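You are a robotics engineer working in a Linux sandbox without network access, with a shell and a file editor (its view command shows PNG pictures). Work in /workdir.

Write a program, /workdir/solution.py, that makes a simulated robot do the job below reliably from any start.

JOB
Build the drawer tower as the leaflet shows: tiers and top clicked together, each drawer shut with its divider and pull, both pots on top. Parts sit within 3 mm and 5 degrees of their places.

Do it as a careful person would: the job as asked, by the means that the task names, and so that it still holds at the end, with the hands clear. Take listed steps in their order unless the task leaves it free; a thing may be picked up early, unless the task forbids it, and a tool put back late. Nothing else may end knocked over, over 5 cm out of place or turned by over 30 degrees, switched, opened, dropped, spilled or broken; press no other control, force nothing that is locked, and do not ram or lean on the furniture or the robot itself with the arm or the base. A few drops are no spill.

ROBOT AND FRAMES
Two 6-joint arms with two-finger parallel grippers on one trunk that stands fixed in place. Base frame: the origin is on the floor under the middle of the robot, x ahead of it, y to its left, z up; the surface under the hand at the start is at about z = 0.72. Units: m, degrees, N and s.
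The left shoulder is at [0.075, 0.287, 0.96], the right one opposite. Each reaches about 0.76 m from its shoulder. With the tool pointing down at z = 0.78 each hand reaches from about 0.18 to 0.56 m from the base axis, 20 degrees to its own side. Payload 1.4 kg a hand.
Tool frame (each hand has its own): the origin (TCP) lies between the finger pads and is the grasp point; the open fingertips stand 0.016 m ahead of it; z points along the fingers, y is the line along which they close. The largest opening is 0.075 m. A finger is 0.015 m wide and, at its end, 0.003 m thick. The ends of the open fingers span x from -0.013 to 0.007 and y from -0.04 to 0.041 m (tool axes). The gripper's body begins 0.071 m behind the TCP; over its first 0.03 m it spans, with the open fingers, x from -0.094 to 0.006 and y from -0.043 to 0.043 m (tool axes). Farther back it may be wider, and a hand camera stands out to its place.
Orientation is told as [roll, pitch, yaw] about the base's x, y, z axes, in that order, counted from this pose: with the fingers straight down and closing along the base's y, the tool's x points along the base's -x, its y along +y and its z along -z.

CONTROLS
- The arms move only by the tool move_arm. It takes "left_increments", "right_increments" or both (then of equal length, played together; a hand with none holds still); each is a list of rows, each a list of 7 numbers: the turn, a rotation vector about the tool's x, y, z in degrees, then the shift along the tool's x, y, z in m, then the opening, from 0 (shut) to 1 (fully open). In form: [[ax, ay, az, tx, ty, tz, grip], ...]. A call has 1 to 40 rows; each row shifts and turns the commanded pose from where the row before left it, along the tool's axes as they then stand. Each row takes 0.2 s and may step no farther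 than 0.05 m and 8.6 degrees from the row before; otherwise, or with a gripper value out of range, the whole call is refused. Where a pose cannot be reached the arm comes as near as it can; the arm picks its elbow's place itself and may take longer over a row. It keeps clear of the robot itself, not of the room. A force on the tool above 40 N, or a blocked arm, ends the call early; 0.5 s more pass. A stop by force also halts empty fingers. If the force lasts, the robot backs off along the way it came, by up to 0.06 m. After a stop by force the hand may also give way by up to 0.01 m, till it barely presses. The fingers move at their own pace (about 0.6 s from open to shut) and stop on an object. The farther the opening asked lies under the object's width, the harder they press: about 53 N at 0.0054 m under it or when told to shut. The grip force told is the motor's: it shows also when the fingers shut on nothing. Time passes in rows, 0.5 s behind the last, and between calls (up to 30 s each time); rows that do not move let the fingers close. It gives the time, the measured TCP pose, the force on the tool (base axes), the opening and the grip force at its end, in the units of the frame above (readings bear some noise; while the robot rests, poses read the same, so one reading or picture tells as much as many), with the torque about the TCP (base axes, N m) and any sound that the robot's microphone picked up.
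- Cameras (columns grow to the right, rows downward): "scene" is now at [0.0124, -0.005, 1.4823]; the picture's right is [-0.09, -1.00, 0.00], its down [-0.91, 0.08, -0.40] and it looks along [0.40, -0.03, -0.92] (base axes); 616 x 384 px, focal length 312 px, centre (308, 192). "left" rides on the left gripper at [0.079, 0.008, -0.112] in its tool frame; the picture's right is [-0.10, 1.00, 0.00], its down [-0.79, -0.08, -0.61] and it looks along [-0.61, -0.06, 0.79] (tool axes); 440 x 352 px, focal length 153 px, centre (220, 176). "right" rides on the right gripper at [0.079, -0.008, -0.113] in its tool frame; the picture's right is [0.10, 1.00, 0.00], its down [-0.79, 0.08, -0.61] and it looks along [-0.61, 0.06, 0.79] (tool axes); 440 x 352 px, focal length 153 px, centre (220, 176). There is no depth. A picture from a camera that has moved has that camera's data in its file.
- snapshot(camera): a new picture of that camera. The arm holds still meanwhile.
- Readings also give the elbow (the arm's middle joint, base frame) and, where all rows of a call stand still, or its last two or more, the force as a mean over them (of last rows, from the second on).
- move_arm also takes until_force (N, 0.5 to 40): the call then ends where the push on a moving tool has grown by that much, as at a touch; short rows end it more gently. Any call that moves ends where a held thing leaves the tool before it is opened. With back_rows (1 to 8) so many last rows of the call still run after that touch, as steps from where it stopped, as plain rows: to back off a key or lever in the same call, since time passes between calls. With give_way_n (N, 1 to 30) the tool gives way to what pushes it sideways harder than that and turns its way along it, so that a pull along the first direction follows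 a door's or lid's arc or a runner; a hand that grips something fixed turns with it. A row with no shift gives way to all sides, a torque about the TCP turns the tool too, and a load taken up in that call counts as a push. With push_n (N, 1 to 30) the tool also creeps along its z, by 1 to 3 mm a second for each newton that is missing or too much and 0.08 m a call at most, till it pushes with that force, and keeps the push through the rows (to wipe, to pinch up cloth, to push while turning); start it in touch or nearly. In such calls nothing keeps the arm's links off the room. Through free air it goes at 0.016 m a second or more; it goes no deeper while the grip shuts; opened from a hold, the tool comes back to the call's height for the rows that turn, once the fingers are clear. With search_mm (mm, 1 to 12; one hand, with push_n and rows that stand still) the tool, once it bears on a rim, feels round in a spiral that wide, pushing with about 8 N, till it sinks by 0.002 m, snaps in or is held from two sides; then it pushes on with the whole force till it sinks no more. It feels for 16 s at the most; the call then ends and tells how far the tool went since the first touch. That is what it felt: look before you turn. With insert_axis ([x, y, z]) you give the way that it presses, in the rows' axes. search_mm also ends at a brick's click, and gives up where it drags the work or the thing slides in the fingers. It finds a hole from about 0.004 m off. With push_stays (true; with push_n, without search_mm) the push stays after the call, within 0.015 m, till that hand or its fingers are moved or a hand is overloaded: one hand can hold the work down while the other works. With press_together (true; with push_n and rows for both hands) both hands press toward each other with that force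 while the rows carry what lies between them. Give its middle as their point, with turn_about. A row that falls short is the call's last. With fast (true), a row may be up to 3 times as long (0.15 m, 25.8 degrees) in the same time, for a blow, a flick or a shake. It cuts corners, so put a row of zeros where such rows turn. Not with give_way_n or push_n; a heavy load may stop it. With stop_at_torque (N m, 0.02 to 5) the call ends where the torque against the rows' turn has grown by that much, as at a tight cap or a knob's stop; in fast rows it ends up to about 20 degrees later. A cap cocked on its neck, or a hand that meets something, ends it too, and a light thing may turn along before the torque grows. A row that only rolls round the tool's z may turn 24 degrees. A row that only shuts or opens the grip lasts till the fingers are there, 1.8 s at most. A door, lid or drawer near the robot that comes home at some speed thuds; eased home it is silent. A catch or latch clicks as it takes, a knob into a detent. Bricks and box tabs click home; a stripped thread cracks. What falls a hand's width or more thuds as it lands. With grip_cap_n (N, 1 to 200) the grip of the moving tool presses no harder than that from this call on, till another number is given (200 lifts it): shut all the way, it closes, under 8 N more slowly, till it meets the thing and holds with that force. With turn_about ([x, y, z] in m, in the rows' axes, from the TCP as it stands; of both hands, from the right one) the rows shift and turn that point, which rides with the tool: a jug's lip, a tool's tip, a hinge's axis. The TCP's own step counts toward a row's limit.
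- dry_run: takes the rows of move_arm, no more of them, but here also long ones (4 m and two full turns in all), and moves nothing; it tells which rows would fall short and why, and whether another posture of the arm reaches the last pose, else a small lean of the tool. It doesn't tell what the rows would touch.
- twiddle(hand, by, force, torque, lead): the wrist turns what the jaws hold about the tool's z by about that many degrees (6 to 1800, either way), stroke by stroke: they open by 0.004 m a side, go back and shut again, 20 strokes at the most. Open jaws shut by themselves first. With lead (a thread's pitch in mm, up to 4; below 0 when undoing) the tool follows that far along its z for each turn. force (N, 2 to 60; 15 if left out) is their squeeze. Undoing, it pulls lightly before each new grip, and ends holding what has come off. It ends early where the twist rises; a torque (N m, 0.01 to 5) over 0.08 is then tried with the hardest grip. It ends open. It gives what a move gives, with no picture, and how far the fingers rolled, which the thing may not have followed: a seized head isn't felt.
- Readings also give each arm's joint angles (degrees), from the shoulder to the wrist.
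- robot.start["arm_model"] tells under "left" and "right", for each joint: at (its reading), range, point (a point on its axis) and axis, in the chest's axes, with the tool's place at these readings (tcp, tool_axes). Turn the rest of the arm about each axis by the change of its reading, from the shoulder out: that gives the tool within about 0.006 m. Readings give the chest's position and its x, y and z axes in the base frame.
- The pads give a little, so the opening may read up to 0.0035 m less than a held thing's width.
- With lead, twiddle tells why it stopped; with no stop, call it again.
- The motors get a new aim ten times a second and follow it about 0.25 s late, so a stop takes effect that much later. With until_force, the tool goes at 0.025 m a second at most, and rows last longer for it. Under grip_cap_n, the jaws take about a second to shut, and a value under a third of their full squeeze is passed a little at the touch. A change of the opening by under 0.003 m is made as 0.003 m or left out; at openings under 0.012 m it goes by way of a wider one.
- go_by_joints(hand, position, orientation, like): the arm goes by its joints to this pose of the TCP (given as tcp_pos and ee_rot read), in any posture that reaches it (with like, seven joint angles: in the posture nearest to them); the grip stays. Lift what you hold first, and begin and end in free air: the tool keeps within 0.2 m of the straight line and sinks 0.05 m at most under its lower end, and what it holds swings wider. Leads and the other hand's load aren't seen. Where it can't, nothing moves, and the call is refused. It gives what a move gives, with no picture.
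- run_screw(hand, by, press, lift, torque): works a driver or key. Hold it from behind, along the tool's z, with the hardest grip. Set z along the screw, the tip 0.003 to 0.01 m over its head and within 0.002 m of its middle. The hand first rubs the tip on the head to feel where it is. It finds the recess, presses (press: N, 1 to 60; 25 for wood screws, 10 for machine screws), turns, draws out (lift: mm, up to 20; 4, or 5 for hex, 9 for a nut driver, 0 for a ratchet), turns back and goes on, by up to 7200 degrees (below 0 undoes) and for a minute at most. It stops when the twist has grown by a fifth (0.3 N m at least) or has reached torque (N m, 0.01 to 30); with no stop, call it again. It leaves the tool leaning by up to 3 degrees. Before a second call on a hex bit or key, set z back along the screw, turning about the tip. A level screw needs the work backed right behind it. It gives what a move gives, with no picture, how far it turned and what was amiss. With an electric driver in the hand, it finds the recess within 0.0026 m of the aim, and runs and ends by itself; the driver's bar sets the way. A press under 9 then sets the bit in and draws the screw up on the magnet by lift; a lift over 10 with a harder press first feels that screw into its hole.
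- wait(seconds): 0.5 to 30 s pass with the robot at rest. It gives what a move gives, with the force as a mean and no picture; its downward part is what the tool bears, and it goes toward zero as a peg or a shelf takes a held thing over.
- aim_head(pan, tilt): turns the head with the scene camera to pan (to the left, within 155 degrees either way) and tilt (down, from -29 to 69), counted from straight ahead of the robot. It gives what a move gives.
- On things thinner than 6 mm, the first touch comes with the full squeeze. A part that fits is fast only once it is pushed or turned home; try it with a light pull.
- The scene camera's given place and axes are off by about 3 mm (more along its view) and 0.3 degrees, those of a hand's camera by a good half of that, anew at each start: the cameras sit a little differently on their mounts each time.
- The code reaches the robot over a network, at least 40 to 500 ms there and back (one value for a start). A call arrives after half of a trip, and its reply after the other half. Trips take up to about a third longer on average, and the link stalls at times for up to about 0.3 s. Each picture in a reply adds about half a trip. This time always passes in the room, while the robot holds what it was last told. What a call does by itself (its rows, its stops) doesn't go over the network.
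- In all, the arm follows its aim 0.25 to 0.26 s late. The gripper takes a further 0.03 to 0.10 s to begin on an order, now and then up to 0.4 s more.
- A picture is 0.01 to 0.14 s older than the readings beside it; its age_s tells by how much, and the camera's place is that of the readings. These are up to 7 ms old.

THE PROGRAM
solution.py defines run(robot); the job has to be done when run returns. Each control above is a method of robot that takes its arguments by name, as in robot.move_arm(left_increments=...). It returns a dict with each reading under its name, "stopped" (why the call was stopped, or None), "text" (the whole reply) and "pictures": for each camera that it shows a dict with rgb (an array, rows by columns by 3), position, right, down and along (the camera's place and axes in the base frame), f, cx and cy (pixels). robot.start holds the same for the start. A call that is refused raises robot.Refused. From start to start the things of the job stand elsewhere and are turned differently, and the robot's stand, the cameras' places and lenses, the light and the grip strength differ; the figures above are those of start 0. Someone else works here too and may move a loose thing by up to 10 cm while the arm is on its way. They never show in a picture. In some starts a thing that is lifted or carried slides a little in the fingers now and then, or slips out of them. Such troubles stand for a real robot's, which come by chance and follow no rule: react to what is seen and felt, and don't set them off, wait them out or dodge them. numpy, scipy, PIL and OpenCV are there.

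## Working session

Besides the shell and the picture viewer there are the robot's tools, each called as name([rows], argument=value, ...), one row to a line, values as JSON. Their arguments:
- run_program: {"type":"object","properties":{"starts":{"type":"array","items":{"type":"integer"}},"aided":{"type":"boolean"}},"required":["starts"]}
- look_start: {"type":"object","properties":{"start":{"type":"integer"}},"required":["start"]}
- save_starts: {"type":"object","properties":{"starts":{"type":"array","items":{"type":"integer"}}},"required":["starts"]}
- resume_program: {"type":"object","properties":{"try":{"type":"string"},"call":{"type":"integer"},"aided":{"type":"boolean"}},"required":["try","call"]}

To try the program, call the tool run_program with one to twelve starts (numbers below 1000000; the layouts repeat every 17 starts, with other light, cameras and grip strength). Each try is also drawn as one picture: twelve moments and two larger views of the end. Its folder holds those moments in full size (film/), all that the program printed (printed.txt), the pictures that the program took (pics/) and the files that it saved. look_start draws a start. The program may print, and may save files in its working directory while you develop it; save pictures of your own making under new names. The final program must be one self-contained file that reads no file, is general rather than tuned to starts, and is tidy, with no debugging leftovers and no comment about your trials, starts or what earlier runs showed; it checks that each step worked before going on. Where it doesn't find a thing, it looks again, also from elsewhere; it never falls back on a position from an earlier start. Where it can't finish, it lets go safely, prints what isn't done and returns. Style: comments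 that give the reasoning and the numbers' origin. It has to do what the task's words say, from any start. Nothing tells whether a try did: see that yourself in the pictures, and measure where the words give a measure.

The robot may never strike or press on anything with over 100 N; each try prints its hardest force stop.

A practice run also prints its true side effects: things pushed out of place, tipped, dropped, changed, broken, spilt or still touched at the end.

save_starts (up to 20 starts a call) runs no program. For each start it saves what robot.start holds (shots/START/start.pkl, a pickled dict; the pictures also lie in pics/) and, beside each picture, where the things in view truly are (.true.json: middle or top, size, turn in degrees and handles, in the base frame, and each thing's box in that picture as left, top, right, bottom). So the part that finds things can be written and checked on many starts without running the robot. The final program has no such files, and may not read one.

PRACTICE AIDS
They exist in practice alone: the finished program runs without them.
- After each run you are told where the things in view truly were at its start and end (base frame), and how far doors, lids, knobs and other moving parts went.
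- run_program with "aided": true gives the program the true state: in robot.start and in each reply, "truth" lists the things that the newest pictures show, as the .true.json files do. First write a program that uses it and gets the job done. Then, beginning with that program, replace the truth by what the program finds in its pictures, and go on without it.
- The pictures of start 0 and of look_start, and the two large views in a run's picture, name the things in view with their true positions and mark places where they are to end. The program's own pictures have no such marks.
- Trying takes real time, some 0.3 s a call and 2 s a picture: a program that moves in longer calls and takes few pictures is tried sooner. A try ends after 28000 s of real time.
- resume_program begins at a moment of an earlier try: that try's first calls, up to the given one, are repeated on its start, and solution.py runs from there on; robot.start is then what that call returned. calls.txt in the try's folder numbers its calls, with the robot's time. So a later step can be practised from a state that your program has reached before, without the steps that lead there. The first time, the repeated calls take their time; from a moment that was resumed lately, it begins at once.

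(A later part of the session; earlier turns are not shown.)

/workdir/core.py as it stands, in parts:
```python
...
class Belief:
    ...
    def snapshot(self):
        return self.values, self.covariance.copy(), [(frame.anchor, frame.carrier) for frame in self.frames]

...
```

```bash
cd /workdir && cat src/25_belief.py src/30_vision.py
```

```text
# ---------------------------------------------------------------------------------------------
# The belief: a Kalman filter over the poses of all parts and the errors of arms and cameras.
# ---------------------------------------------------------------------------------------------

class Belief:
    """One vector with one covariance, so that a picture of one thing corrects all that is tied to it."""

    def __init__(self):
        self.values, self.covariance, self.frames = np.zeros(0), np.zeros((0, 0)), []

    def enrol(self, frame, deviations):
        slot = len(self.values) + np.arange(len(deviations))
        self.values = np.r_[self.values, np.zeros(len(slot))]
        self.covariance = block_diag(self.covariance, np.diag(deviations ** 2))
        self.frames.append(frame)
        return slot

    def set(self, values):
        self.values = values
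        for frame in sorted(self.frames, key=Frame.depth):
            frame.refresh()

    def snapshot(self):
        return self.values, self.covariance.copy(), [(frame.anchor, frame.carrier) for frame in self.frames]

    def restore(self, snapshot):
        values, covariance, anchors = snapshot
        self.covariance = covariance.copy()
        for frame, (anchor, carrier) in zip(self.frames, anchors):
            frame.anchor, frame.carrier = anchor, carrier
        self.set(values)

    def mix(self, slot, rows, noise):
        """The errors in a slot become these combinations of all errors, plus fresh noise."""
        self.covariance[slot] = rows @ self.covariance
        self.covariance[:, slot] = self.covariance @ rows.T
        self.covariance[slot, slot] += noise ** 2


class Frame:
    """An estimated pose that rides on a carrier (None for the base). Its errors are counted along
    and about its own axes; its jacobian tells how it moves with each value of the belief."""

    def __init__(self, belief, anchor, deviations, carrier=None):
        self.belief, self.anchor, self.carrier = belief, anchor, carrier
        self.slot = belief.enrol(self, deviations)

    def depth(self):
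        return self.carrier.depth() + 1 if self.carrier else 0

    def rides_on(self, other):
        return self.carrier is other or (self.carrier is not None and self.carrier.rides_on(other))

    def refresh(self):
        error = self.belief.values[self.slot]
        self.local = self.anchor @ pose(error[:3], turn(error[3:]))
        self.pose = self.carrier.pose @ self.local if self.carrier else self.local
        self.jacobian = self.share_of(self.carrier)
        self.jacobian[:3, self.slot[:3]] = self.jacobian[3:, self.slot[3:]] = self.pose[:3, :3]

    def share_of(self, other):
        if other is None:
            return np.zeros((6, len(self.belief.values)))
        return lever(self.pose[:3, 3] - other.pose[:3, 3]) @ other.jacobian

    def against(self, other):
        """The jacobian of this frame's motion as seen from the other."""
        return self.jacobian - self.share_of(other)

    def put(self, T, deviations, carrier=None, remembered=0.0):
        """Sets the frame at pose T on a carrier. Along the axes marked in remembered, T derives from
        the estimate so far and inherits its errors."""
        rows = np.kron(np.eye(2), T[:3, :3].T) @ self.against(carrier)
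        self.belief.mix(self.slot, rows * (np.ones(6) * remembered)[:, None], deviations)
        self.anchor, self.carrier = inverse(carrier.pose) @ T if carrier else T, carrier
        values = self.belief.values.copy()
        values[self.slot] = 0
        self.belief.set(values)

    def loosen(self, deviations):
        self.belief.covariance[self.slot, self.slot] += deviations ** 2

    def doubt(self, other):
        """The standard deviations of its motion as seen from the other frame, in base axes."""
        rows = self.against(other)
        return np.sqrt(np.einsum('ij,ij->i', rows @ self.belief.covariance, rows))


class Thing(Frame):
    """A part of the kit, or a fixed thing that is only in the way."""

    def __init__(self, belief, name, shape, colour):
        super().__init__(belief, np.eye(4), np.zeros(6))
        self.name, self.shape, self.colour = name, shape, colour
        self.found = self.examined = self.built = self.home = False
        self.lead = 0.0  # the evidence so far that it does not stand turned half round
        self.tries = 0  # at pushing it home
        self.losses = 0  # how often its place was not known; from the second time on, it may have fallen

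    @property
    def solid(self):
        return self.shape, self.pose, self.colour

    @property
    def fallen(self):
        """Whether it is loose and does not stand on the board."""
        return self.found and not self.carrier and (tilt_of(self.pose) > DEG or abs(self.pose[2, 3] - BOARD_TOP) > MM)

    def body(self):
        """The part on which it rests in the end, if it has been built in; else itself."""
        return self.carrier.body() if isinstance(self.carrier, Thing) else self

    def forget(self, upset=False):
        self.found = self.examined = False
        self.losses += 2 if upset else 1
        self.put(self.pose, np.zeros(6))

    def turn_nearest_to(self, T):
        self.put(nearest_alike(self.shape, self.pose, T), np.zeros(6), self.carrier, remembered=1)


# ---------------------------------------------------------------------------------------------
# Vision: the edges of the known shapes are laid over the edges in the pictures.
# ---------------------------------------------------------------------------------------------

# Each colour as (ln red/green, ln blue/green), which shading leaves alone.
COLOURS = {'board': (-0.21, 0.23), 'purple': (0.13, 0.51), 'pink': (0.51, 0.28), 'teal': (-0.75, -0.04),
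           'yellow': (0.14, -1.02), 'blue': (-0.62, 0.56), 'orange': (0.66, -0.88), 'green': (-1.05, -0.96),
           'grey': (-0.02, 0.00), 'wood': (0.20, -0.38)}
EDGE_NOISE = 0.5  # px; several times the grain's effect, as neighbouring points share their errors
EDGE_SLACK = 0.45 * MM  # how far a true edge may lie from the drawn one; it counts from close by
SHAPE_NOISE = spread(0.15, 0.1)  # no picture tells a pose better than the shapes are known
SIZE_NOISE = 0.6 * MM  # of a shape's apparent radius, which is all that tells its distance


def sigmoid(x):
    return 1 / (1 + np.exp(-np.clip(x, -30, 30)))


def lookup(image, pixels, method=cv2.INTER_LINEAR):
    shape = pixels.shape[:-1]
    pixels = pixels.reshape(-1, shape[-1], 2).astype(np.float32)
    values = cv2.remap(image, pixels, None, method, borderMode=cv2.BORDER_REPLICATE)
    return values.reshape(shape + image.shape[2:])


def camera_pose(picture):
    return pose(picture['position'], squared_up(np.array([picture['right'], picture['down'], picture['along']]).T))


class View:
    """A picture, with the frame of its camera, the hands in it and the share of each colour in each pixel."""

    def __init__(self, picture, frame, hands):
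        self.rgb, self.frame = np.asarray(picture['rgb'], np.float32), frame
        self.hands = [(solid, inverse(frame.pose) @ T) for solid, T, _ in hands]
        self.f, self.centre = picture['f'], np.array([picture['cx'], picture['cy']]) - 0.5
        self.smooth = cv2.GaussianBlur(self.rgb, (0, 0), 0.7)
        self.slopes = [cv2.Sobel(self.smooth, -1, *order) / 8 for order in ((1, 0), (0, 1))]
        logs = np.log(self.smooth + 4)
        self.chroma = np.dstack([logs[..., 0] - logs[..., 1], logs[..., 2] - logs[..., 1]])

    def light_on(self, board_pixels):
        """The colour cast and the exposure, from pixels of which most show the board; None if too few do."""
        columns, rows = board_pixels.astype(int).T
        casts, levels, cast = self.chroma[rows, columns] - COLOURS['board'], self.smooth[rows, columns, 1], 0
        for width in (0.22, 0.12, 0.08):
            near = np.linalg.norm(casts - cast, axis=1) < width
            if near.sum() < 25:
                return None
            cast = np.median(casts[near], 0).astype(np.float32)
        return cast, np.median(levels[near])

    def sort_colours(self, cast, level):
        chroma = self.chroma - cast
        # Gloss bleaches a colour, so it may lie anywhere on a stretch of its line from grey.
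        odds = {}
        for name, colour in COLOURS.items():
            colour = np.float32(colour)
            least, most = (1, 1) if name in ('grey', 'wood') else (0.8, 1.2) if name == 'board' else (0.65, 2)
            along = np.clip(chroma @ colour / (colour @ colour), least, most)
            miss = ((chroma - along[..., None] * colour) ** 2).sum(2)
            odds[name] = 1 / (miss + 0.004) ** 3
        total = sum(odds.values())
        self.share = {name: value / total for name, value in odds.items()}
        self.share['grey'] *= sigmoid((self.smooth[..., 1] / level - 0.7) * 12)  # the gripper is grey too, but dark

    @property
    def eye(self):
        return self.frame.pose[:3, 3]

    def local(self, points):
        return (points - self.eye) @ self.frame.pose[:3, :3]

    def project(self, points):
        local = self.local(points)
        return local[..., :2] / np.maximum(local[..., 2:], 1e-3) * self.f + self.centre

    def rays(self, pixels):
        return unit(np.c_[(pixels - self.centre) / self.f, np.ones(len(pixels))]) @ self.frame.pose[:3, :3].T

    def on_level(self, pixels, z):
        rays = self.rays(pixels)
        return self.eye + rays * (z - self.eye[2]) / np.minimum(rays[:, 2:], -1e-3)

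    def pixel_size(self, point):
        return np.linalg.norm(point - self.eye) / self.f

    def inside(self, pixels, border=4):
        return ((pixels > border) & (pixels < np.array(self.rgb.shape[1::-1]) - 1 - border)).all(-1)

    def first_hits(self, pixels, solids):
        """Per pixel: the depth, the index among solids (one past them for a hand) and the normal of the nearest surface."""
        rays, hands = self.rays(pixels), [(solid, self.frame.pose @ T, None) for solid, T in self.hands]
        depth, owner, normal = np.full(len(rays), np.inf), np.full(len(rays), -1), np.zeros((len(rays), 3))
        for index, (solid, T, _) in enumerate(solids + hands):
            offset = carry(T, solid.middle) - self.eye
            near = np.flatnonzero(offset @ offset - (rays @ offset).clip(0) ** 2 < solid.radius ** 2)
            if len(near):
                d, n = solid.hit(carry(inverse(T), self.eye), rays[near] @ T[:3, :3])
                closer = d < depth[near]
                near = near[closer]
                depth[near], owner[near], normal[near] = d[closer], min(index, len(solids)), n[closer] @ T[:3, :3].T
        return depth, owner, normal


class Edges:
    """The edge points that a view should show of a thing at pose T, among other solids."""

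    def __init__(self, view, thing, T, others, most=None):
        self.view, self.thing, shape = view, thing, thing.shape
        chosen = slice(None, None, max(1, len(shape.points) // most) if most else 1)
        first, second, radius = shape.first[chosen], shape.second[chosen], shape.rounding[chosen, None]
        axis = shape.points[chosen] - radius * (first + second)
        sight = unit(carry(inverse(T), view.eye) - axis)
        a, b = (first * sight).sum(1, keepdims=True), (second * sight).sum(1, keepdims=True)
        # With one face turned away the edge is an outline, which touches the rounding at a tangent;
        # with both in sight it is a crease, seen at the rounding's middle.
        outline = a * b < 0
        outward = unit(np.where(outline, np.abs(b) * first + np.abs(a) * second, first + second))
        self.points, self.tangents, self.outline = axis + radius * outward, np.cross(first, second), outline[:, 0]
        pixels, self.normals, stretch = self.drawn(T)
        side = ((view.project(carry(T, self.points + 1e-4 * outward)) - pixels) * self.normals).sum(1)
        self.tangents[side < 0] *= -1  # so that each normal in the picture points away from the thing
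        self.normals[side < 0] *= -1
        local = view.local(carry(T, self.points))
        reach = np.linalg.norm(local, axis=1)
        keep = (np.maximum(a, b)[:, 0] > 0.02) & (self.outline | (radius[:, 0] < 1 * MM))
        keep &= view.inside(pixels) & (local[:, 2] > 0.02) & (stretch * reach / view.f > 0.3)
        self.slack = np.hypot(1, EDGE_SLACK * view.f / np.maximum(local[:, 2], 0.02))  # the unit of misses, in px
        self.select(keep)
        pixels, reach = pixels[keep], reach[keep]

        solids = [(shape, T, thing.colour)] + others
        probes = pixels[None] + np.array([-2.0, -0.8, 0.8, 2.0, 0.0])[:, None, None] * self.normals
        depth, owner, normal = view.first_hits(probes.reshape(-1, 2), solids)
        depth, owner, normal = depth.reshape(5, -1), owner.reshape(5, -1), normal.reshape(5, -1, 3)
        colours = np.array([str(colour) for _, _, colour in solids] + ['None'])[owner]
        same = colours == thing.colour
        self.border = self.outline & same[1] & ~same[2] & ~same[3]
        self.pale = (thing.colour == 'blue') & ~np.isin(colours[3], ('None', 'wood', 'blue'))
        self.alone = np.all([(owner[i] == owner[i + 1]) & (np.linalg.norm(normal[i] - normal[i + 1], axis=1) < 0.6)
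                             for i in (0, 2)], 0)
        # What stands in front may lie a little elsewhere than believed, so keep off its borders.
        self.select((depth[4] > reach - 2.5 * MM) & ~((owner > 0) & (depth < reach - 3 * MM)).any(0))

    def __len__(self):
        return len(self.points)

    def select(self, keep):
        for name in ('points', 'tangents', 'normals', 'outline', 'slack', 'border', 'pale', 'alone'):
            if hasattr(self, name):
                setattr(self, name, getattr(self, name)[keep])

    def own(self, pixels):
        """The share of the thing's colour. Before a bright part, a thin strip of blue pales to that of the board."""
        share = lookup(self.view.share[self.thing.colour], pixels)
        return share + self.pale[:, None] * lookup(self.view.share['board'], pixels) if self.pale.any() else share

    def drawn(self, T):
        """Where the points fall in the picture, the edges' normals there, and px per m along them."""
        pixels = self.view.project(carry(T, self.points))
        along = self.view.project(carry(T, self.points + 1e-4 * self.tangents)) - pixels
        return pixels, unit(along)[:, ::-1] * (1, -1), np.linalg.norm(along, axis=1) / 1e-4

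    def scores(self, T, shifts):
        """How well the picture bears out pose T with each of many shifts, from 0 to about 1."""
        if len(self) < 4:
            return np.zeros(len(shifts))
        pixels = self.view.project(carry(T, self.points)[:, None] + shifts)
        normals = self.drawn(T)[1][:, None]
        slope = sum(lookup(s, pixels) * normals[..., k, None] for k, s in enumerate(self.view.slopes))
        strength = np.minimum(np.linalg.norm(slope, axis=2) / 8, 1)
        within = self.own(pixels - 1.5 * normals)
        contrast = (within - self.own(pixels + 1.5 * normals))[self.border].sum(0) / max(self.border.sum(), 10)
        return 0.6 * contrast + 0.5 * (strength * within).mean(0)

    def measure(self, reach):
        """Finds each point's edge within reach, as the steepest step in colour."""
        pixels, self.normals, _ = self.drawn(self.thing.pose)
        offsets = np.arange(-reach - 0.75, reach + 0.76, 0.25)
        across = self.normals * self.slack[:, None]
        line = pixels[:, None] + offsets[:, None] * across[:, None]
        along = (self.normals[:, ::-1] * (-1, 1))[:, None]
        profile = sum(lookup(self.view.rgb, line + k * along, cv2.INTER_CUBIC) for k in (-1, 0, 1)) / 3
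        steep = np.linalg.norm(profile[:, 4:] - profile[:, :-4], axis=2)
        offsets, line = offsets[3:-3], line[:, 3:-3]
        before, peak, after = steep[:, :-2], steep[:, 1:-1], steep[:, 2:]
        step = 1.5 * self.normals[:, None]
        within, without = self.own(line - step), self.own(line + step)
        fitting = np.where(self.border[:, None], within * (1.25 - without), np.maximum(within, without)) + 0.02
        merit = (peak > before) * (peak >= after) * np.minimum(peak, 30) * fitting
        merit *= np.exp(-1.2 * (offsets / reach) ** 2)
        best = np.arange(len(pixels)), merit.argmax(1)
        a, b, c = before[best], peak[best], after[best]
        offset = offsets[best[1]] + 0.125 * (a - c) / np.minimum(a - 2 * b + c, -1e-6)
        self.found = pixels + offset[:, None] * across
        self.weights = (merit[best] > 0) * np.clip((b - 5) / 15, 0, 1) * np.minimum(2 * fitting[best], 1)
        # A thin wall's edges could be taken for each other, so wide searches use the borders alone.
        self.weights *= np.where(self.border, 1, 0.4 if reach < 2 else 0.03) * np.where(self.alone, 1, 0.4)

    def misses(self):
        """The points' misses, and their change with a motion of the thing against the camera."""
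        view, T = self.view, self.thing.pose
        world = carry(T, self.points)
        local, normals = view.local(world), self.normals / self.slack[:, None]
        pull = np.c_[normals, -(normals * local[:, :2]).sum(1) / local[:, 2]] * view.f / local[:, 2:]
        pull = pull @ view.frame.pose[:3, :3].T
        return ((view.project(world) - self.found) * normals).sum(1), np.c_[pull, np.cross(world - T[:3, 3], pull)]

    def hits(self):
        return (np.abs(self.misses()[0]) < 0.9) & (self.weights > 0.04)

    def support(self):
        """The share of the border points that lie on an edge of the right colour."""
        return self.hits()[self.border].sum() / max(self.border.sum(), 1)

    def inner_support(self):
        """The same for all points but those on a thin wall's inner edges, which blur into each other."""
        chosen = self.border | self.alone
        return self.hits()[chosen].sum() / max(chosen.sum(), 1)

    def evidence(self):
        """For comparing poses: points on an edge count for a pose, the others against it."""
        return (self.hits() * (1.5 - np.abs(self.misses()[0])) - 0.5).sum()


def search(view, things, others, pivot, radius, turns, reluctance=0.0):
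    """Tries the things together at a grid of shifts in the pivot's xy plane and at turns about its z;
    the farthest lose the reluctance from their score. Returns the best score and its transform."""
    pitch = 1.5 * view.pixel_size(pivot[:3, 3])
    axis = np.arange(-int(radius / pitch), int(radius / pitch) + 1) * pitch
    shifts = np.array([(x, y, 0) for x in axis for y in axis if np.hypot(x, y) <= radius]) @ pivot[:3, :3].T
    results, drawn_at = [], np.inf
    for angle in turns:
        spin = turned_about(pivot[:3, 3], angle * pivot[:3, 2])
        poses = [spin @ thing.pose for thing in things]
        if abs(angle - drawn_at) > 9 * DEG:
            solids = [(thing.shape, T, thing.colour) for thing, T in zip(things, poses)]
            sets = [Edges(view, thing, poses[i], solids[:i] + solids[i + 1:] + others, 300)
                    for i, thing in enumerate(things)]
            drawn_at = angle
        scores = sum(edges.scores(T, shifts) * len(edges) for edges, T in zip(sets, poses))
        scores = scores / max(1, sum(map(len, sets)))
        scores = scores - reluctance * ((shifts ** 2).sum(1) / radius ** 2 + (angle / max(*turns, DEG)) ** 2)
        results.append((scores.max(), pose(shifts[scores.argmax()]) @ spin))
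    return max(results, key=first_of)


class Patch:
    """Where a view shows a colour, and where that says little: behind the solids, before one of the
    same colour, and before whatever lies beyond the board."""

    def __init__(self, view, colour, solids, off_board):
        rows, columns = view.rgb.shape[:2]
        pixels = np.dstack(np.meshgrid(np.arange(0, columns, 2), np.arange(0, rows, 2))).reshape(-1, 2)
        depth, owner, _ = view.first_hits(pixels, solids)
        vague = np.where(owner < 0, off_board(view.on_level(pixels, BOARD_TOP)) > 0,
                         np.array([other == colour for _, _, other in solids] + [False])[owner])
        self.view, self.known = view, np.c_[np.minimum(depth, 9), vague].reshape(-1, (columns + 1) // 2, 2).astype(np.float32)
        self.gap = cv2.distanceTransform((view.share[colour] < 0.5).astype(np.uint8), cv2.DIST_L2, 5)

    def misfit(self, points):
        """For each row of points: how badly they keep within the patch, and how little of it they fill."""
        pixels, reach = self.view.project(points), np.linalg.norm(points - self.view.eye, axis=-1)
        known = lookup(self.known, pixels / 2, cv2.INTER_NEAREST)
        hidden = (reach > known[..., 0] + 2 * MM) | ~self.view.inside(pixels, 0)
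        size = reach / self.view.f
        outside = np.where(hidden, 0.4, np.log1p(lookup(self.gap, pixels) * size / (2 * MM)) + 0.3 * known[..., 1])
        shown = ~hidden[..., None]
        middle = (pixels * shown).sum(1, keepdims=True) / (shown.sum(1, keepdims=True) + 1e-6)
        offsets = (pixels - middle) * size[..., None] * shown
        extent = offsets.swapaxes(1, 2) @ offsets / points.shape[1] + (2 * MM) ** 2 * np.eye(2)
        return outside.mean(1) - 0.2 * np.log(np.linalg.det(extent))


def tumble(patches, shape, middles):
    """Turns the shape any way at each of these places, and jiggles each try, ever more gently, into
    the patches. Returns the best poses that are unlike each other."""
    random, count = np.random.default_rng(0), len(middles)
    points = random.permutation(shape.outline)[:80] - shape.middle
    turns, costs = Rotation.random(count, random).as_matrix(), np.full(count, np.inf)
    starts, middles = middles, middles.copy()
    for size in np.geomspace(0.5, 0.02, 70):
        new_turns = Rotation.from_rotvec(random.normal(0, size, (count, 3)) * random.random((count, 1))).as_matrix() @ turns
        new_middles = middles + random.normal(0, size * (shape.radius / 2 + 0.015), (count, 3)) * random.random((count, 1))
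        world = points @ new_turns.swapaxes(1, 2) + new_middles[:, None]
        new_costs = sum(patch.misfit(world) for patch in patches) + np.maximum(TABLE_TOP - world[..., 2].min(1), 0) / 0.01
        better = (new_costs < costs) & (np.linalg.norm(new_middles - starts, axis=1) < 0.7 * shape.radius + 0.015)
        turns[better], middles[better], costs[better] = new_turns[better], new_middles[better], new_costs[better]
    poses = []
    for i in np.argsort(costs):
        T = pose(middles[i] - turns[i] @ shape.middle, turns[i])
        if len(poses) < 24 and not any(alongside(T, nearest_alike(shape, other, T), 0.4 * shape.radius / MM, 20)
                                       for other in poses):
            poses.append(T)
    return poses


def fit(views, things, solids_besides, reach, guesses=None):
    """Updates the belief so that the things' drawn edges lie on the seen ones, sought within a reach (px)
    that shrinks. A guess is a transform that a search found for a thing; it only sets where the fit
    starts. Returns the Edges of each thing in each view."""
    belief = views[0].frame.belief
    prior, covariance = belief.values, belief.covariance
    reaches = [px for px in (6, 4, 3, 2, 1.5, 1) if px <= reach]

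    def update(terms):
        H, g = np.zeros_like(covariance), np.zeros_like(prior)
        for view, thing, stiffness, slope in terms:
            rows = thing.against(view.frame)
            H += rows.T @ stiffness @ rows
            g += rows.T @ slope
        system = np.eye(len(prior)) + covariance @ H
        belief.set(prior + np.linalg.solve(system, covariance @ (H @ (belief.values - prior) - g)))
        return system

    if guesses:
        stiffness = np.diag(spread(1, 1) ** -2)
        update([(views[0], thing, stiffness, -stiffness @ motion_to(guess @ thing.pose, thing.pose))
                for thing, guess in guesses.items()])
    for stage, reach in enumerate(reaches):
        if stage in (0, len(reaches) - 2):
            sets = [Edges(view, thing, thing.pose, solids_besides([thing])) for view in views for thing in things]
            sets = [edges for edges in sets if len(edges)]
        for edges in sets:
            edges.measure(reach)
        for softness in (0.6, 0.3, 0.25):
            terms = []
            for edges in sets:
                miss, rows = edges.misses()
                weighted = rows.T * edges.weights / (1 + (miss / (softness * reach)) ** 2) / EDGE_NOISE ** 2
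                depth = np.r_[edges.thing.pose[:3, 3] - edges.view.eye, 0, 0, 0] * SIZE_NOISE / edges.thing.shape.radius
                damping = np.linalg.inv(np.eye(6) + weighted @ rows @ (np.diag(SHAPE_NOISE ** 2) + np.outer(depth, depth)))
                terms.append((edges.view, edges.thing, damping @ weighted @ rows, damping @ weighted @ miss))
            system = update(terms)
    posterior = np.linalg.solve(system, covariance)
    belief.covariance = (posterior + posterior.T) / 2
    return sets
```

```bash
cd /workdir && cat src/50_bench.py | sed -n 1,260p; cat dv.py
```

```text
# ---------------------------------------------------------------------------------------------
# The bench: what stands where.
# ---------------------------------------------------------------------------------------------

BOARD_HALF = np.array([0.175, 0.45])  # the board measures 35 by 90 cm
FAIR_SCORE, FAIR_SUPPORT = 0.42, 0.62  # below these, a search or a fit has not met the thing itself
GOOD_SUPPORT = 0.7  # a true fit has nearly all its border on edges; the rest allows for shadows and glare
SLIVER = 30  # border points; fewer make a single short edge, which a search would find somewhere in any picture
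PAD_PLANE = pose(axes=turn((np.pi / 2, 0, 0)))


def standing(mm, degrees):
    """The deviations of something that stands flat."""
    return spread((mm, mm, 0.1), (0.05, 0.05, degrees))


def sliding(thing):
    """The deviations of a held part that may have slid between the pads."""
    across = np.abs(thing.local[1, :3])
    return spread((3, 3, 5), 5) * np.r_[1 - across, across]


def evidence_of(sets):
    return sum(edges.evidence() for edges in sets)


class Bench:
    def __init__(self, robot):
        self.robot, self.belief = robot, Belief()
        self.arms = [Arm(robot, self.belief, side) for side in ('left', 'right')]
        self.head = Frame(self.belief, camera_pose(robot.start['pictures']['scene']), spread((3, 3, 4), 0.3))
        self.tiers = [Thing(self.belief, colour + ' tier', TIER, colour) for colour in ('purple', 'pink', 'teal')]
        self.drawers = [Thing(self.belief, 'drawer', DRAWER, 'grey') for _ in self.tiers]
        self.pulls = [Thing(self.belief, 'pull', PULL, 'yellow') for _ in self.tiers]
        self.dividers = [Thing(self.belief, 'divider', DIVIDER, 'blue') for _ in self.tiers]
        self.tray = Thing(self.belief, 'top tray', TRAY, 'purple')
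        self.pot = Thing(self.belief, 'clip pot', POT, 'green')
        self.cup = Thing(self.belief, 'pen cup', CUP, 'orange')
        self.things = [*self.tiers, self.tray, *self.drawers, self.pot, self.cup, *self.dividers, *self.pulls]
        self.belief.set(self.belief.values)
        self.board, self.fixed, self.light = None, [(PLATE, np.eye(4), None)], {}

    def other(self, arm):
        return self.arms[arm is self.arms[0]]

    def loose(self):
        return [thing for thing in self.things if thing.found and not thing.carrier and not thing.built]

    def obstacles(self, besides=()):
        return [thing.solid for thing in self.things if thing.found and thing not in besides] + self.fixed

    def view(self, picture, frame):
        """Until the board is found, the middle of the arms' reach is taken to be mostly board."""
        view = View(picture, frame, [solid for arm in self.arms for solid in arm.solids()])
        pixels = np.mgrid[4:view.rgb.shape[1]:8, 4:view.rgb.shape[0]:8].reshape(2, -1).T
        points = view.on_level(pixels, BOARD_TOP)
        if self.board is None:
            pixels = pixels[(np.abs(points[:, :2] - (0.42, 0)) < (0.11, 0.35)).all(1)]
        else:
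            pixels = pixels[self.off_board(points) < -0.01]
        free = view.first_hits(pixels, self.obstacles())[1] < 0
        self.light[frame] = view.light_on(pixels[free]) or self.light.get(frame, (np.float32(0), 50))
        view.sort_colours(*self.light[frame])
        return view

    def overview(self):
        return self.view(self.robot.snapshot(camera='scene')['pictures']['scene'], self.head)

    def close_view(self, arm):
        return self.view(arm.picture(), arm.camera)

    @staticmethod
    def plan_view(view, colour, z):
        """A grid of 4 mm cells over the table at height z, and the share of a colour in each."""
        x, y = np.meshgrid(np.arange(0.08, 0.80, 4 * MM), np.arange(-0.72, 0.72, 4 * MM), indexing='ij')
        points = np.dstack([x, y, np.full_like(x, z)])
        pixels = view.project(points)
        return points, lookup(view.share[colour], pixels) * view.inside(pixels, 0)

    def find_board(self, view):
        """Its far edge and its ends are always in sight; the near edge may lie under the plate."""
        points, share = self.plan_view(view, 'board', BOARD_TOP)
        mask = cv2.morphologyEx((share > 0.5).astype(np.uint8), cv2.MORPH_OPEN, np.ones((3, 3)))
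        _, labels, stats, _ = cv2.connectedComponentsWithStats(cv2.morphologyEx(mask, cv2.MORPH_CLOSE, np.ones((5, 5))))
        ahead = np.bincount(labels[np.abs(points[..., 1]) < 0.3], minlength=len(stats))
        cells = points[labels == 1 + ahead[1:].argmax()][:, :2]
        angle = np.radians((cv2.minAreaRect(cells.astype(np.float32))[2] + 45) % 90 - 45)
        R = turn((0, 0, angle))[:2, :2]
        low, high = np.percentile(cells @ R, (0.3, 99.7), axis=0)
        self.board = upright(*(R @ (high[0] - BOARD_HALF[0], (low[1] + high[1]) / 2)), BOARD_TOP, angle)
        self.fixed.append((LEAFLET, self.board, None))

    def off_board(self, points):
        return (np.abs(carry(inverse(self.board), points)[..., :2]) - BOARD_HALF).max(-1)

    def seeds(self, view, thing, beyond):
        """Spots, up to so far beyond the board, under blobs of the thing's colour that nothing else explains."""
        shape = thing.shape
        points, share = self.plan_view(view, thing.colour, BOARD_TOP + shape.middle[2])
        outside = self.off_board(points)
        share[outside > -0.005] *= 1 - share[(outside > 0.01) & (outside < 0.08)].mean() ** 0.5  # the table may have that colour
        size = max(3, int(0.7 * (shape.high - shape.low)[:2].min() / (4 * MM)) | 1)
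        level = cv2.blur(share.astype(np.float32), (size, size))
        chosen = (level > 0.3) & (outside < beyond)
        points, level = points[chosen], level[chosen]
        if len(points):
            solids = self.obstacles([thing])
            depth, owner, _ = view.first_hits(view.project(points), solids)
            explained = np.array([solid is LEAFLET or colour == thing.colour for solid, _, colour in solids] + [False])
            level[explained[owner] & (depth < np.linalg.norm(points - view.eye, axis=1) + 0.03)] = 0
        spots = []
        while len(points) and level.max() > 0 and len(spots) < 8:
            spots.append(points[level.argmax()])
            level[np.linalg.norm(points - spots[-1], axis=1) < 0.6 * shape.radius + 0.012] = 0
        return spots

    def perch(self, view, spot):
        """Where the line of sight to a spot meets a part, on which the thing seen there must then lie."""
        solids = [thing.solid for thing in self.things if thing.found]
        (depth,), (owner,), _ = view.first_hits(view.project(spot[None]), solids)
        return view.eye + unit(spot - view.eye) * min(np.linalg.norm(spot - view.eye), depth if owner < len(solids) else np.inf)

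    def match(self, view, thing, spot, radius):
        """The best score and pose of the thing standing near a spot, turned any way."""
        T = upright(*spot[:2], BOARD_TOP)
        stand_in = SimpleNamespace(shape=thing.shape, colour=thing.colour, pose=T)
        step = np.clip(3 * view.pixel_size(T[:3, 3]) / thing.shape.radius, 3 * DEG, 12 * DEG)
        turns = np.linspace(0, thing.shape.period, int(thing.shape.period / step) + 1, endpoint=False)
        score, guess = search(view, [stand_in], self.obstacles([thing]), T, radius, turns)
        return score, guess @ T

    def adopt(self, view, thing, T, whole):
        """Fits the thing from pose T, and from the same turned half round, since most parts look much
        alike that way. Keeps the best fit if the picture bears out that share of the whole thing."""
        before, believed, results = self.belief.snapshot(), thing.pose, []
        for half_turns, reach in itertools.product(range(2 if thing.shape.period > np.pi else 1), (3, 6)):
            thing.put(T @ upright(0, 0, 0, half_turns * np.pi), standing(5, 6 if thing.shape.period > DEG else 0.1))
            for edges in fit([view], [thing], self.obstacles, reach):
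                fair = min(edges.support(), edges.inner_support()) > FAIR_SUPPORT and edges.border.sum() > 8 \
                    and edges.hits().sum() > whole * len(Edges(view, thing, thing.pose, []))
                as_before = thing.found and alongside(thing.pose, believed, 15, 15)
                results.append((edges.evidence() + as_before * thing.lead, half_turns, fair, self.belief.snapshot()))
            self.belief.restore(before)
        evidence, half_turns, fair, snapshot = max(results, key=first_of, default=(0, 0, False, None))
        if fair:
            self.belief.restore(snapshot)
            thing.found = True
            thing.lead = evidence - max((result[0] for result in results if result[1] != half_turns), default=evidence)
        return fair

    def survey(self, view, things, beyond=0.02):
        """Looks for these things anywhere in a picture. Returns those that it met."""
        met = []
        for colour in dict.fromkeys(thing.colour for thing in things):
            wanted = [thing for thing in things if thing.colour == colour]
            kinds = {thing.shape: thing for thing in wanted}.values()
            matches = [(*self.match(view, kind, spot, 0.4 * kind.shape.radius + 0.008), kind.shape)
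                       for kind in kinds for spot in self.seeds(view, kind, beyond)]
            for score, T, shape in sorted(matches, key=lambda match: -match[0]):
                thing = next((thing for thing in wanted if thing.shape is shape and thing not in met), None)
                if thing and score > FAIR_SCORE and view.inside(view.project(T[:3, 3]), 25) and not self.taken(thing, T, 0.45) \
                        and self.adopt(view, thing, T, 0.65):
                    met.append(thing)
        return met

    def locate(self, thing, sightings, spot):
        """Finds how a part lies from several views, each with its camera's pose; the first shows it over
        a spot. The cameras have moved on since, so this is worked out in a belief of its own."""
        scratch, shape, others = Belief(), thing.shape, self.obstacles([thing])
        double, views = Thing(scratch, thing.name, shape, thing.colour), [view for view, _ in sightings]
        for view, T in sightings:
            view.frame = Frame(scratch, T, spread(0.7, 0.2))
        scratch.set(scratch.values)
        before, results = scratch.snapshot(), []
        middles = spot + np.linspace(0, 0.08, 1500)[:, None] * unit(views[0].eye - spot)  # it may lie on something
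        guesses = tumble([Patch(view, thing.colour, others, self.off_board) for view in views], shape, middles)
        for T in guesses + [self.match(view, thing, spot, 0.4 * shape.radius + 0.008)[1] for view in views[1:]]:
            scratch.restore(before)
            double.put(T, spread(5, 10))
            sets = fit(views, [double], lambda _: others, 6)
            hits, T = np.concatenate([np.zeros(0), *(edges.hits()[edges.border] for edges in sets)]), double.pose
            if shape in (PULL, DIVIDER) and T[2, 2] < 0:  # these are the same upside down
                T = T @ turned_about(shape.middle, np.array([0, np.pi, 0]))
            stands = tilt_of(T) < 6 * DEG and abs(T[2, 3] - BOARD_TOP) < 4 * MM  # the likeliest way to lie
            if not self.taken(thing, T, 0.15):
                results.append(((1 + 0.1 * stands) * evidence_of(sets), hits.sum() / max(len(hits), 60), stands, T))
        _, support, stands, T = max(results, key=first_of, default=(0, 0, False, None))
        if support > GOOD_SUPPORT:
            if stands:
                thing.put(upright(*T[:2, 3], BOARD_TOP, yaw_of(T)), standing(3, 3))
            else:  # a cup is counted as turned so that its grasps across x are level
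                thing.put(T @ upright(0, 0, 0, np.arctan2(T[2, 0], -T[2, 1]) * (shape is CUP)), spread(1.5, 2))
            thing.found, thing.lead = True, 0.0

    def turn_over_if_closed(self, view, pot):
        """From the side a pot looks the same either way up; only its open end shows inner edges.
        Tells whether the view shows it the other way round than it was believed to be."""
        poses, evidence = (pot.pose, pot.pose @ turned_about(pot.shape.middle, np.pi * X)), []
        for T in poses:
            edges = Edges(view, SimpleNamespace(shape=pot.shape, colour=pot.colour, pose=T), T, self.obstacles([pot]))
            edges.measure(1.5)
            evidence.append(edges.evidence())
        wrong = evidence[1] > evidence[0] + 18  # about half of what an open end's inner edges add
        if wrong:
            pot.put(poses[1], spread(1.5, 2))
        return wrong

    def taken(self, thing, T, share):
        """Whether a part of the same colour is known to be in that place, to within a share of their size."""
        middle = carry(T, thing.shape.middle)
        return any(np.linalg.norm(carry(other.pose, other.shape.middle) - middle)
                   < share * (thing.shape.radius + other.shape.radius)
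                   for other in self.things if other.found and other is not thing and other.colour == thing.colour)

    def align(self, view, things):
        """Fits things that are uncertain as one body. Returns the Edges of those that the picture bears out."""
        lead, guesses, sets = things[0], {}, {}
        # A held part can only slide between the pads, a standing one only on the board.
        pivot = lead.carrier.pose @ PAD_PLANE if isinstance(lead.carrier, Hand) else lead.pose
        doubt = lead.doubt(view.frame)
        shift, twist, pixel = doubt[:3].max(), np.linalg.norm(doubt[3:] * pivot[:3, 2]), view.pixel_size(pivot[:3, 3])
        if shift + twist * lead.shape.radius > 1.5 * pixel:
            steps = min(int(3 * twist * lead.shape.radius / (2 * pixel)), 10)
            turns = np.linspace(-3, 3, 2 * steps + 1) * twist * (steps > 0)
            others = self.obstacles(things[:3])
            guesses = {lead: search(view, things[:3], others, pivot, 3.5 * shift + pixel, turns, 0.06)[1]}
        before = self.belief.snapshot()
        while things:
            sets = {edges.thing: edges for edges in fit([view], things, self.obstacles, 4 if guesses else 3, guesses)}
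            weak = sorted((edges.support(), i) for i, edges in enumerate(map(sets.get, things)) if edges)
            if not weak or weak[0][0] > GOOD_SUPPORT:
                break
            self.belief.restore(before)
            things = things[:weak[0][1]] + things[weak[0][1] + 1:]
        if things and (not guesses or sum(edges.border.sum() for edges in sets.values()) >= SLIVER):
            return sets
        self.belief.restore(before)
        return {}

    def track(self, view, things):
        """Like align; but unless they fit very well, also tries whether they have slipped or been pushed,
        or whether the arm stands farther from its model than it mostly does."""
        before, body = self.belief.snapshot(), things[0].body()
        sets = self.align(view, things)
        if sets and all(edges.hits().mean() > 0.8 for edges in sets.values()):
            return sets
        unmoved = self.belief.snapshot()
        self.belief.restore(before)
        if body.carrier:
            body.loosen(sliding(body))
        else:
            body.loosen(standing(5, 3))
            if view.frame.carrier:
                view.frame.carrier.unsettle()
        shifted = self.align(view, things)
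        if evidence_of(shifted.values()) > 1.15 * evidence_of(sets.values()) + 5:
            return shifted
        self.belief.restore(unmoved)
        return sets

"""dev helpers on top of core"""
from core import *
import pickle,time,json
from vw import sheet,pic
np.set_printoptions(precision=3,suppress=True,linewidth=170)
SC=spread(1,1)
KIND={'small drawer':DRAWER,'top tray':TRAY,'drawer pull':PULL,'drawer divider':DIVIDER,'pen cup':CUP,'clip pot':POT,'drawer tier':TIER}
def err(thing,truth):
    """(dx,dy,dz mm, dyaw deg) against the nearest true thing of that kind"""
    m=carry(thing.pose,thing.shape.middle)
    c=[t for t in truth if KIND.get(t['name']) is thing.shape]
    if not c: return np.full(4,np.nan)
    t=min(c,key=lambda t:np.linalg.norm(m-t['centre'])); p=thing.shape.period
    return np.r_[(m-t['centre'])/MM,((yaw_of(thing.pose)-t['yaw']*DEG+p/2)%p-p/2)/DEG]
def overlay(view,sets,f=3,gain=1.4,crop=True,flip=True):
    im=cv2.resize(np.clip(view.rgb[:,:,::-1]*gain,0,255).astype(np.uint8),None,fx=f,fy=f,interpolation=cv2.INTER_CUBIC); U=[]
    for e in sets:
        u=e.drawn(e.thing.pose)[0]; U.append(u)
        for (x,y),b,h in zip(((u+.5)*f-.5).round().astype(int),e.border,e.hits()):
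            if x>=0 and y>=0: im[y:y+1+(f>2)*b,x:x+1+(f>2)*b]=(0,0,255) if not h else (0,255,0) if b else (255,255,0)
    if crop and U:
        U=np.vstack(U); lo=np.maximum((U.min(0)-8)*f,0).astype(int); hi=((U.max(0)+8)*f).astype(int); im=im[lo[1]:hi[1],lo[0]:hi[0]]
    return np.ascontiguousarray(np.rot90(im,2)) if flip else im
def edges_of(b,view,things):
    out=[]
    for t in things:
        e=Edges(view,t,t.pose,b.obstacles([t]))
        if len(e): e.measure(1); out.append(e)
    return out
class Fake:
    def __init__(s,start): s.start=start
```

```bash
cd /workdir && cat > solution.py <<'E'
import pickle
def run(robot):
    out=[robot.start]
    r=robot.snapshot(camera='right'); out.append(r)
    for t in r['truth']:
        if t['name'] in ('drawer pull','small drawer','drawer tier'): print({k:v for k,v in t.items() if k not in('box',)})
    r=robot.wait(seconds=0.5); out.append(r); print(r['text'])
    pickle.dump(out,open('out.pkl','wb'))
E
```

```text
(no output)
```

resume_program(try="067_start502", call=311, aided=true)

```text
start 502: the program ran to its end; ended at 539 s after 2 calls; force stops 0; side effects: tower drawer0 is still touched; tower pull2 is still touched; picture: runs/068_start502/film.png
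truly, at the start (base frame, m): drawer tier middle [0.596, 0.001, 0.751], turned -107.0 degrees; drawer pull middle [0.32, -0.155, 0.736], turned -6.0 degrees; small drawer middle [0.375, 0.2, 0.743], turned -94.0 degrees; drawer divider middle [0.585, -0.28, 0.741], turned -90.0 degrees; drawer pull middle [0.298, -0.25, 0.736], turned 124.0 degrees; small drawer middle [0.403, -0.066, 0.743], turned -89.0 degrees; drawer divider middle [0.533, -0.28, 0.741], turned -90.0 degrees; drawer divider middle [0.481, -0.28, 0.741], turned -90.0 degrees; drawer pull middle [0.345, -0.283, 0.736], turned 105.0 degrees; small drawer middle [0.405, 0.395, 0.743], turned -138.0 degrees; pen cup middle [0.434, -0.178, 0.756], turned -3.0 degrees; clip pot middle [0.456, 0.073, 0.743], turned -111.0 degrees; drawer tier middle [0.569, 0.362, 0.751], turned -88.0 degrees; drawer tier middle [0.52, 0.186, 0.751], turned 82.0 degrees; top tray middle [0.545, -0.14, 0.736], turned -94.0 degrees; work board middle [0.46, 0.02, 0.727], turned -90.0 degrees
truly, at the end (base frame, m): drawer tier middle [0.374, -0.022, 0.751], turned -47.0 degrees; drawer pull middle [0.325, -0.067, 0.757], turned -47.0 degrees; small drawer middle [0.373, -0.023, 0.75], turned -47.0 degrees; drawer divider middle [0.585, -0.28, 0.741], turned -90.0 degrees; drawer pull middle [0.325, -0.067, 0.802], turned -47.0 degrees; small drawer middle [0.373, -0.023, 0.795], turned -47.0 degrees; drawer divider middle [0.381, -0.014, 0.796], turned 133.0 degrees; drawer divider middle [0.381, -0.014, 0.752], turned 133.0 degrees; drawer pull middle [0.324, -0.075, 0.861], turned -47.0 degrees; small drawer middle [0.373, -0.023, 0.839], turned -47.0 degrees; pen cup middle [0.434, -0.178, 0.756], turned -3.0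 degrees; clip pot middle [0.456, 0.073, 0.743], turned -111.0 degrees; drawer tier middle [0.374, -0.022, 0.795], turned -47.0 degrees; drawer tier middle [0.374, -0.022, 0.839], turned -47.0 degrees; top tray middle [0.545, -0.14, 0.736], turned -94.0 degrees; work board middle [0.46, 0.02, 0.727], turned -90.0 degrees
{'name': 'drawer tier', 'centre': [0.374, -0.022, 0.751], 'size': [0.104, 0.124, 0.05], 'yaw': -47.0, 'tilt': 0, 'foot_top_z': [0.726, 0.776]}
{'name': 'drawer pull', 'centre': [0.325, -0.067, 0.757], 'size': [0.03, 0.024, 0.02], 'yaw': -47.0, 'tilt': 3, 'foot_top_z': [0.747, 0.768]}
{'name': 'small drawer', 'centre': [0.373, -0.023, 0.75], 'size': [0.085, 0.119, 0.035], 'yaw': -47.0, 'tilt': 0, 'foot_top_z': [0.733, 0.768]}
{'name': 'drawer pull', 'centre': [0.325, -0.067, 0.802], 'size': [0.03, 0.024, 0.02], 'yaw': -47.0, 'tilt': 3, 'foot_top_z': [0.791, 0.812]}
{'name': 'small drawer', 'centre': [0.373, -0.023, 0.795], 'size': [0.085, 0.119, 0.035], 'yaw': -47.0, 'tilt': 0, 'foot_top_z': [0.777, 0.812]}
{'name': 'drawer pull', 'centre': [0.324, -0.075, 0.862], 'size': [0.03, 0.024, 0.02], 'yaw': -47.0, 'tilt': 1, 'foot_top_z': [0.852, 0.871]}
{'name': 'small drawer', 'centre': [0.373, -0.023, 0.839], 'size': [0.085, 0.119, 0.035], 'yaw': -47.0, 'tilt': 0, 'foot_top_z': [0.821, 0.856]}
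{'name': 'drawer tier', 'centre': [0.374, -0.022, 0.795], 'size': [0.104, 0.124, 0.05], 'yaw': -47.0, 'tilt': 0, 'foot_top_z': [0.77, 0.82]}
{'name': 'drawer tier', 'centre': [0.374, -0.022, 0.839], 'size': [0.104, 0.124, 0.05], 'yaw': -47.0, 'tilt': 0, 'foot_top_z': [0.814, 0.865]}
clock: 538.9
left_tcp_pos: [0.2508, 0.4143, 1.0027]
left_ee_rot: [-0.4, 1.6, -0.1]
left_wrist_force: [0.6, 1.6, -0.3]
left_mean force: [0.17, -0.02, -0.07]
left_wrist_torque: [0.03, -0.05, 0.02]
left_gripper_width: 0.0172
left_grasp_force: 0.1
left_joint angles: [-25.7, -0.8, 0.0, 100.6, 81.9, 90.4, -25.7]
left_elbow: [0.075, 0.307, 1.224]
right_tcp_pos: [0.3241, -0.0596, 0.8749]
right_ee_rot: [-4.5, -13.3, 136.2]
right_wrist_force: [-0.8, -1.9, 9.7]
right_mean force: [-0.73, -3.14, 9.42]
right_wrist_torque: [-0.07, 0.09, 0.01]
right_gripper_width: 0.0234
right_grasp_force: 54.8
right_joint angles: [42.9, 18.4, 0.0, 106.4, 51.4, 76.5, -92.3]
right_elbow: [0.136, -0.23, 1.2107]
chest position: [-0.0, 0.0, 0.9599]
chest axes: [[1.0, 0.0, 0.0001], [0.0, 1.0, 0.0], [-0.0001, 0.0, 1.0]]
head pan, tilt: [14.9, 65.3]
```

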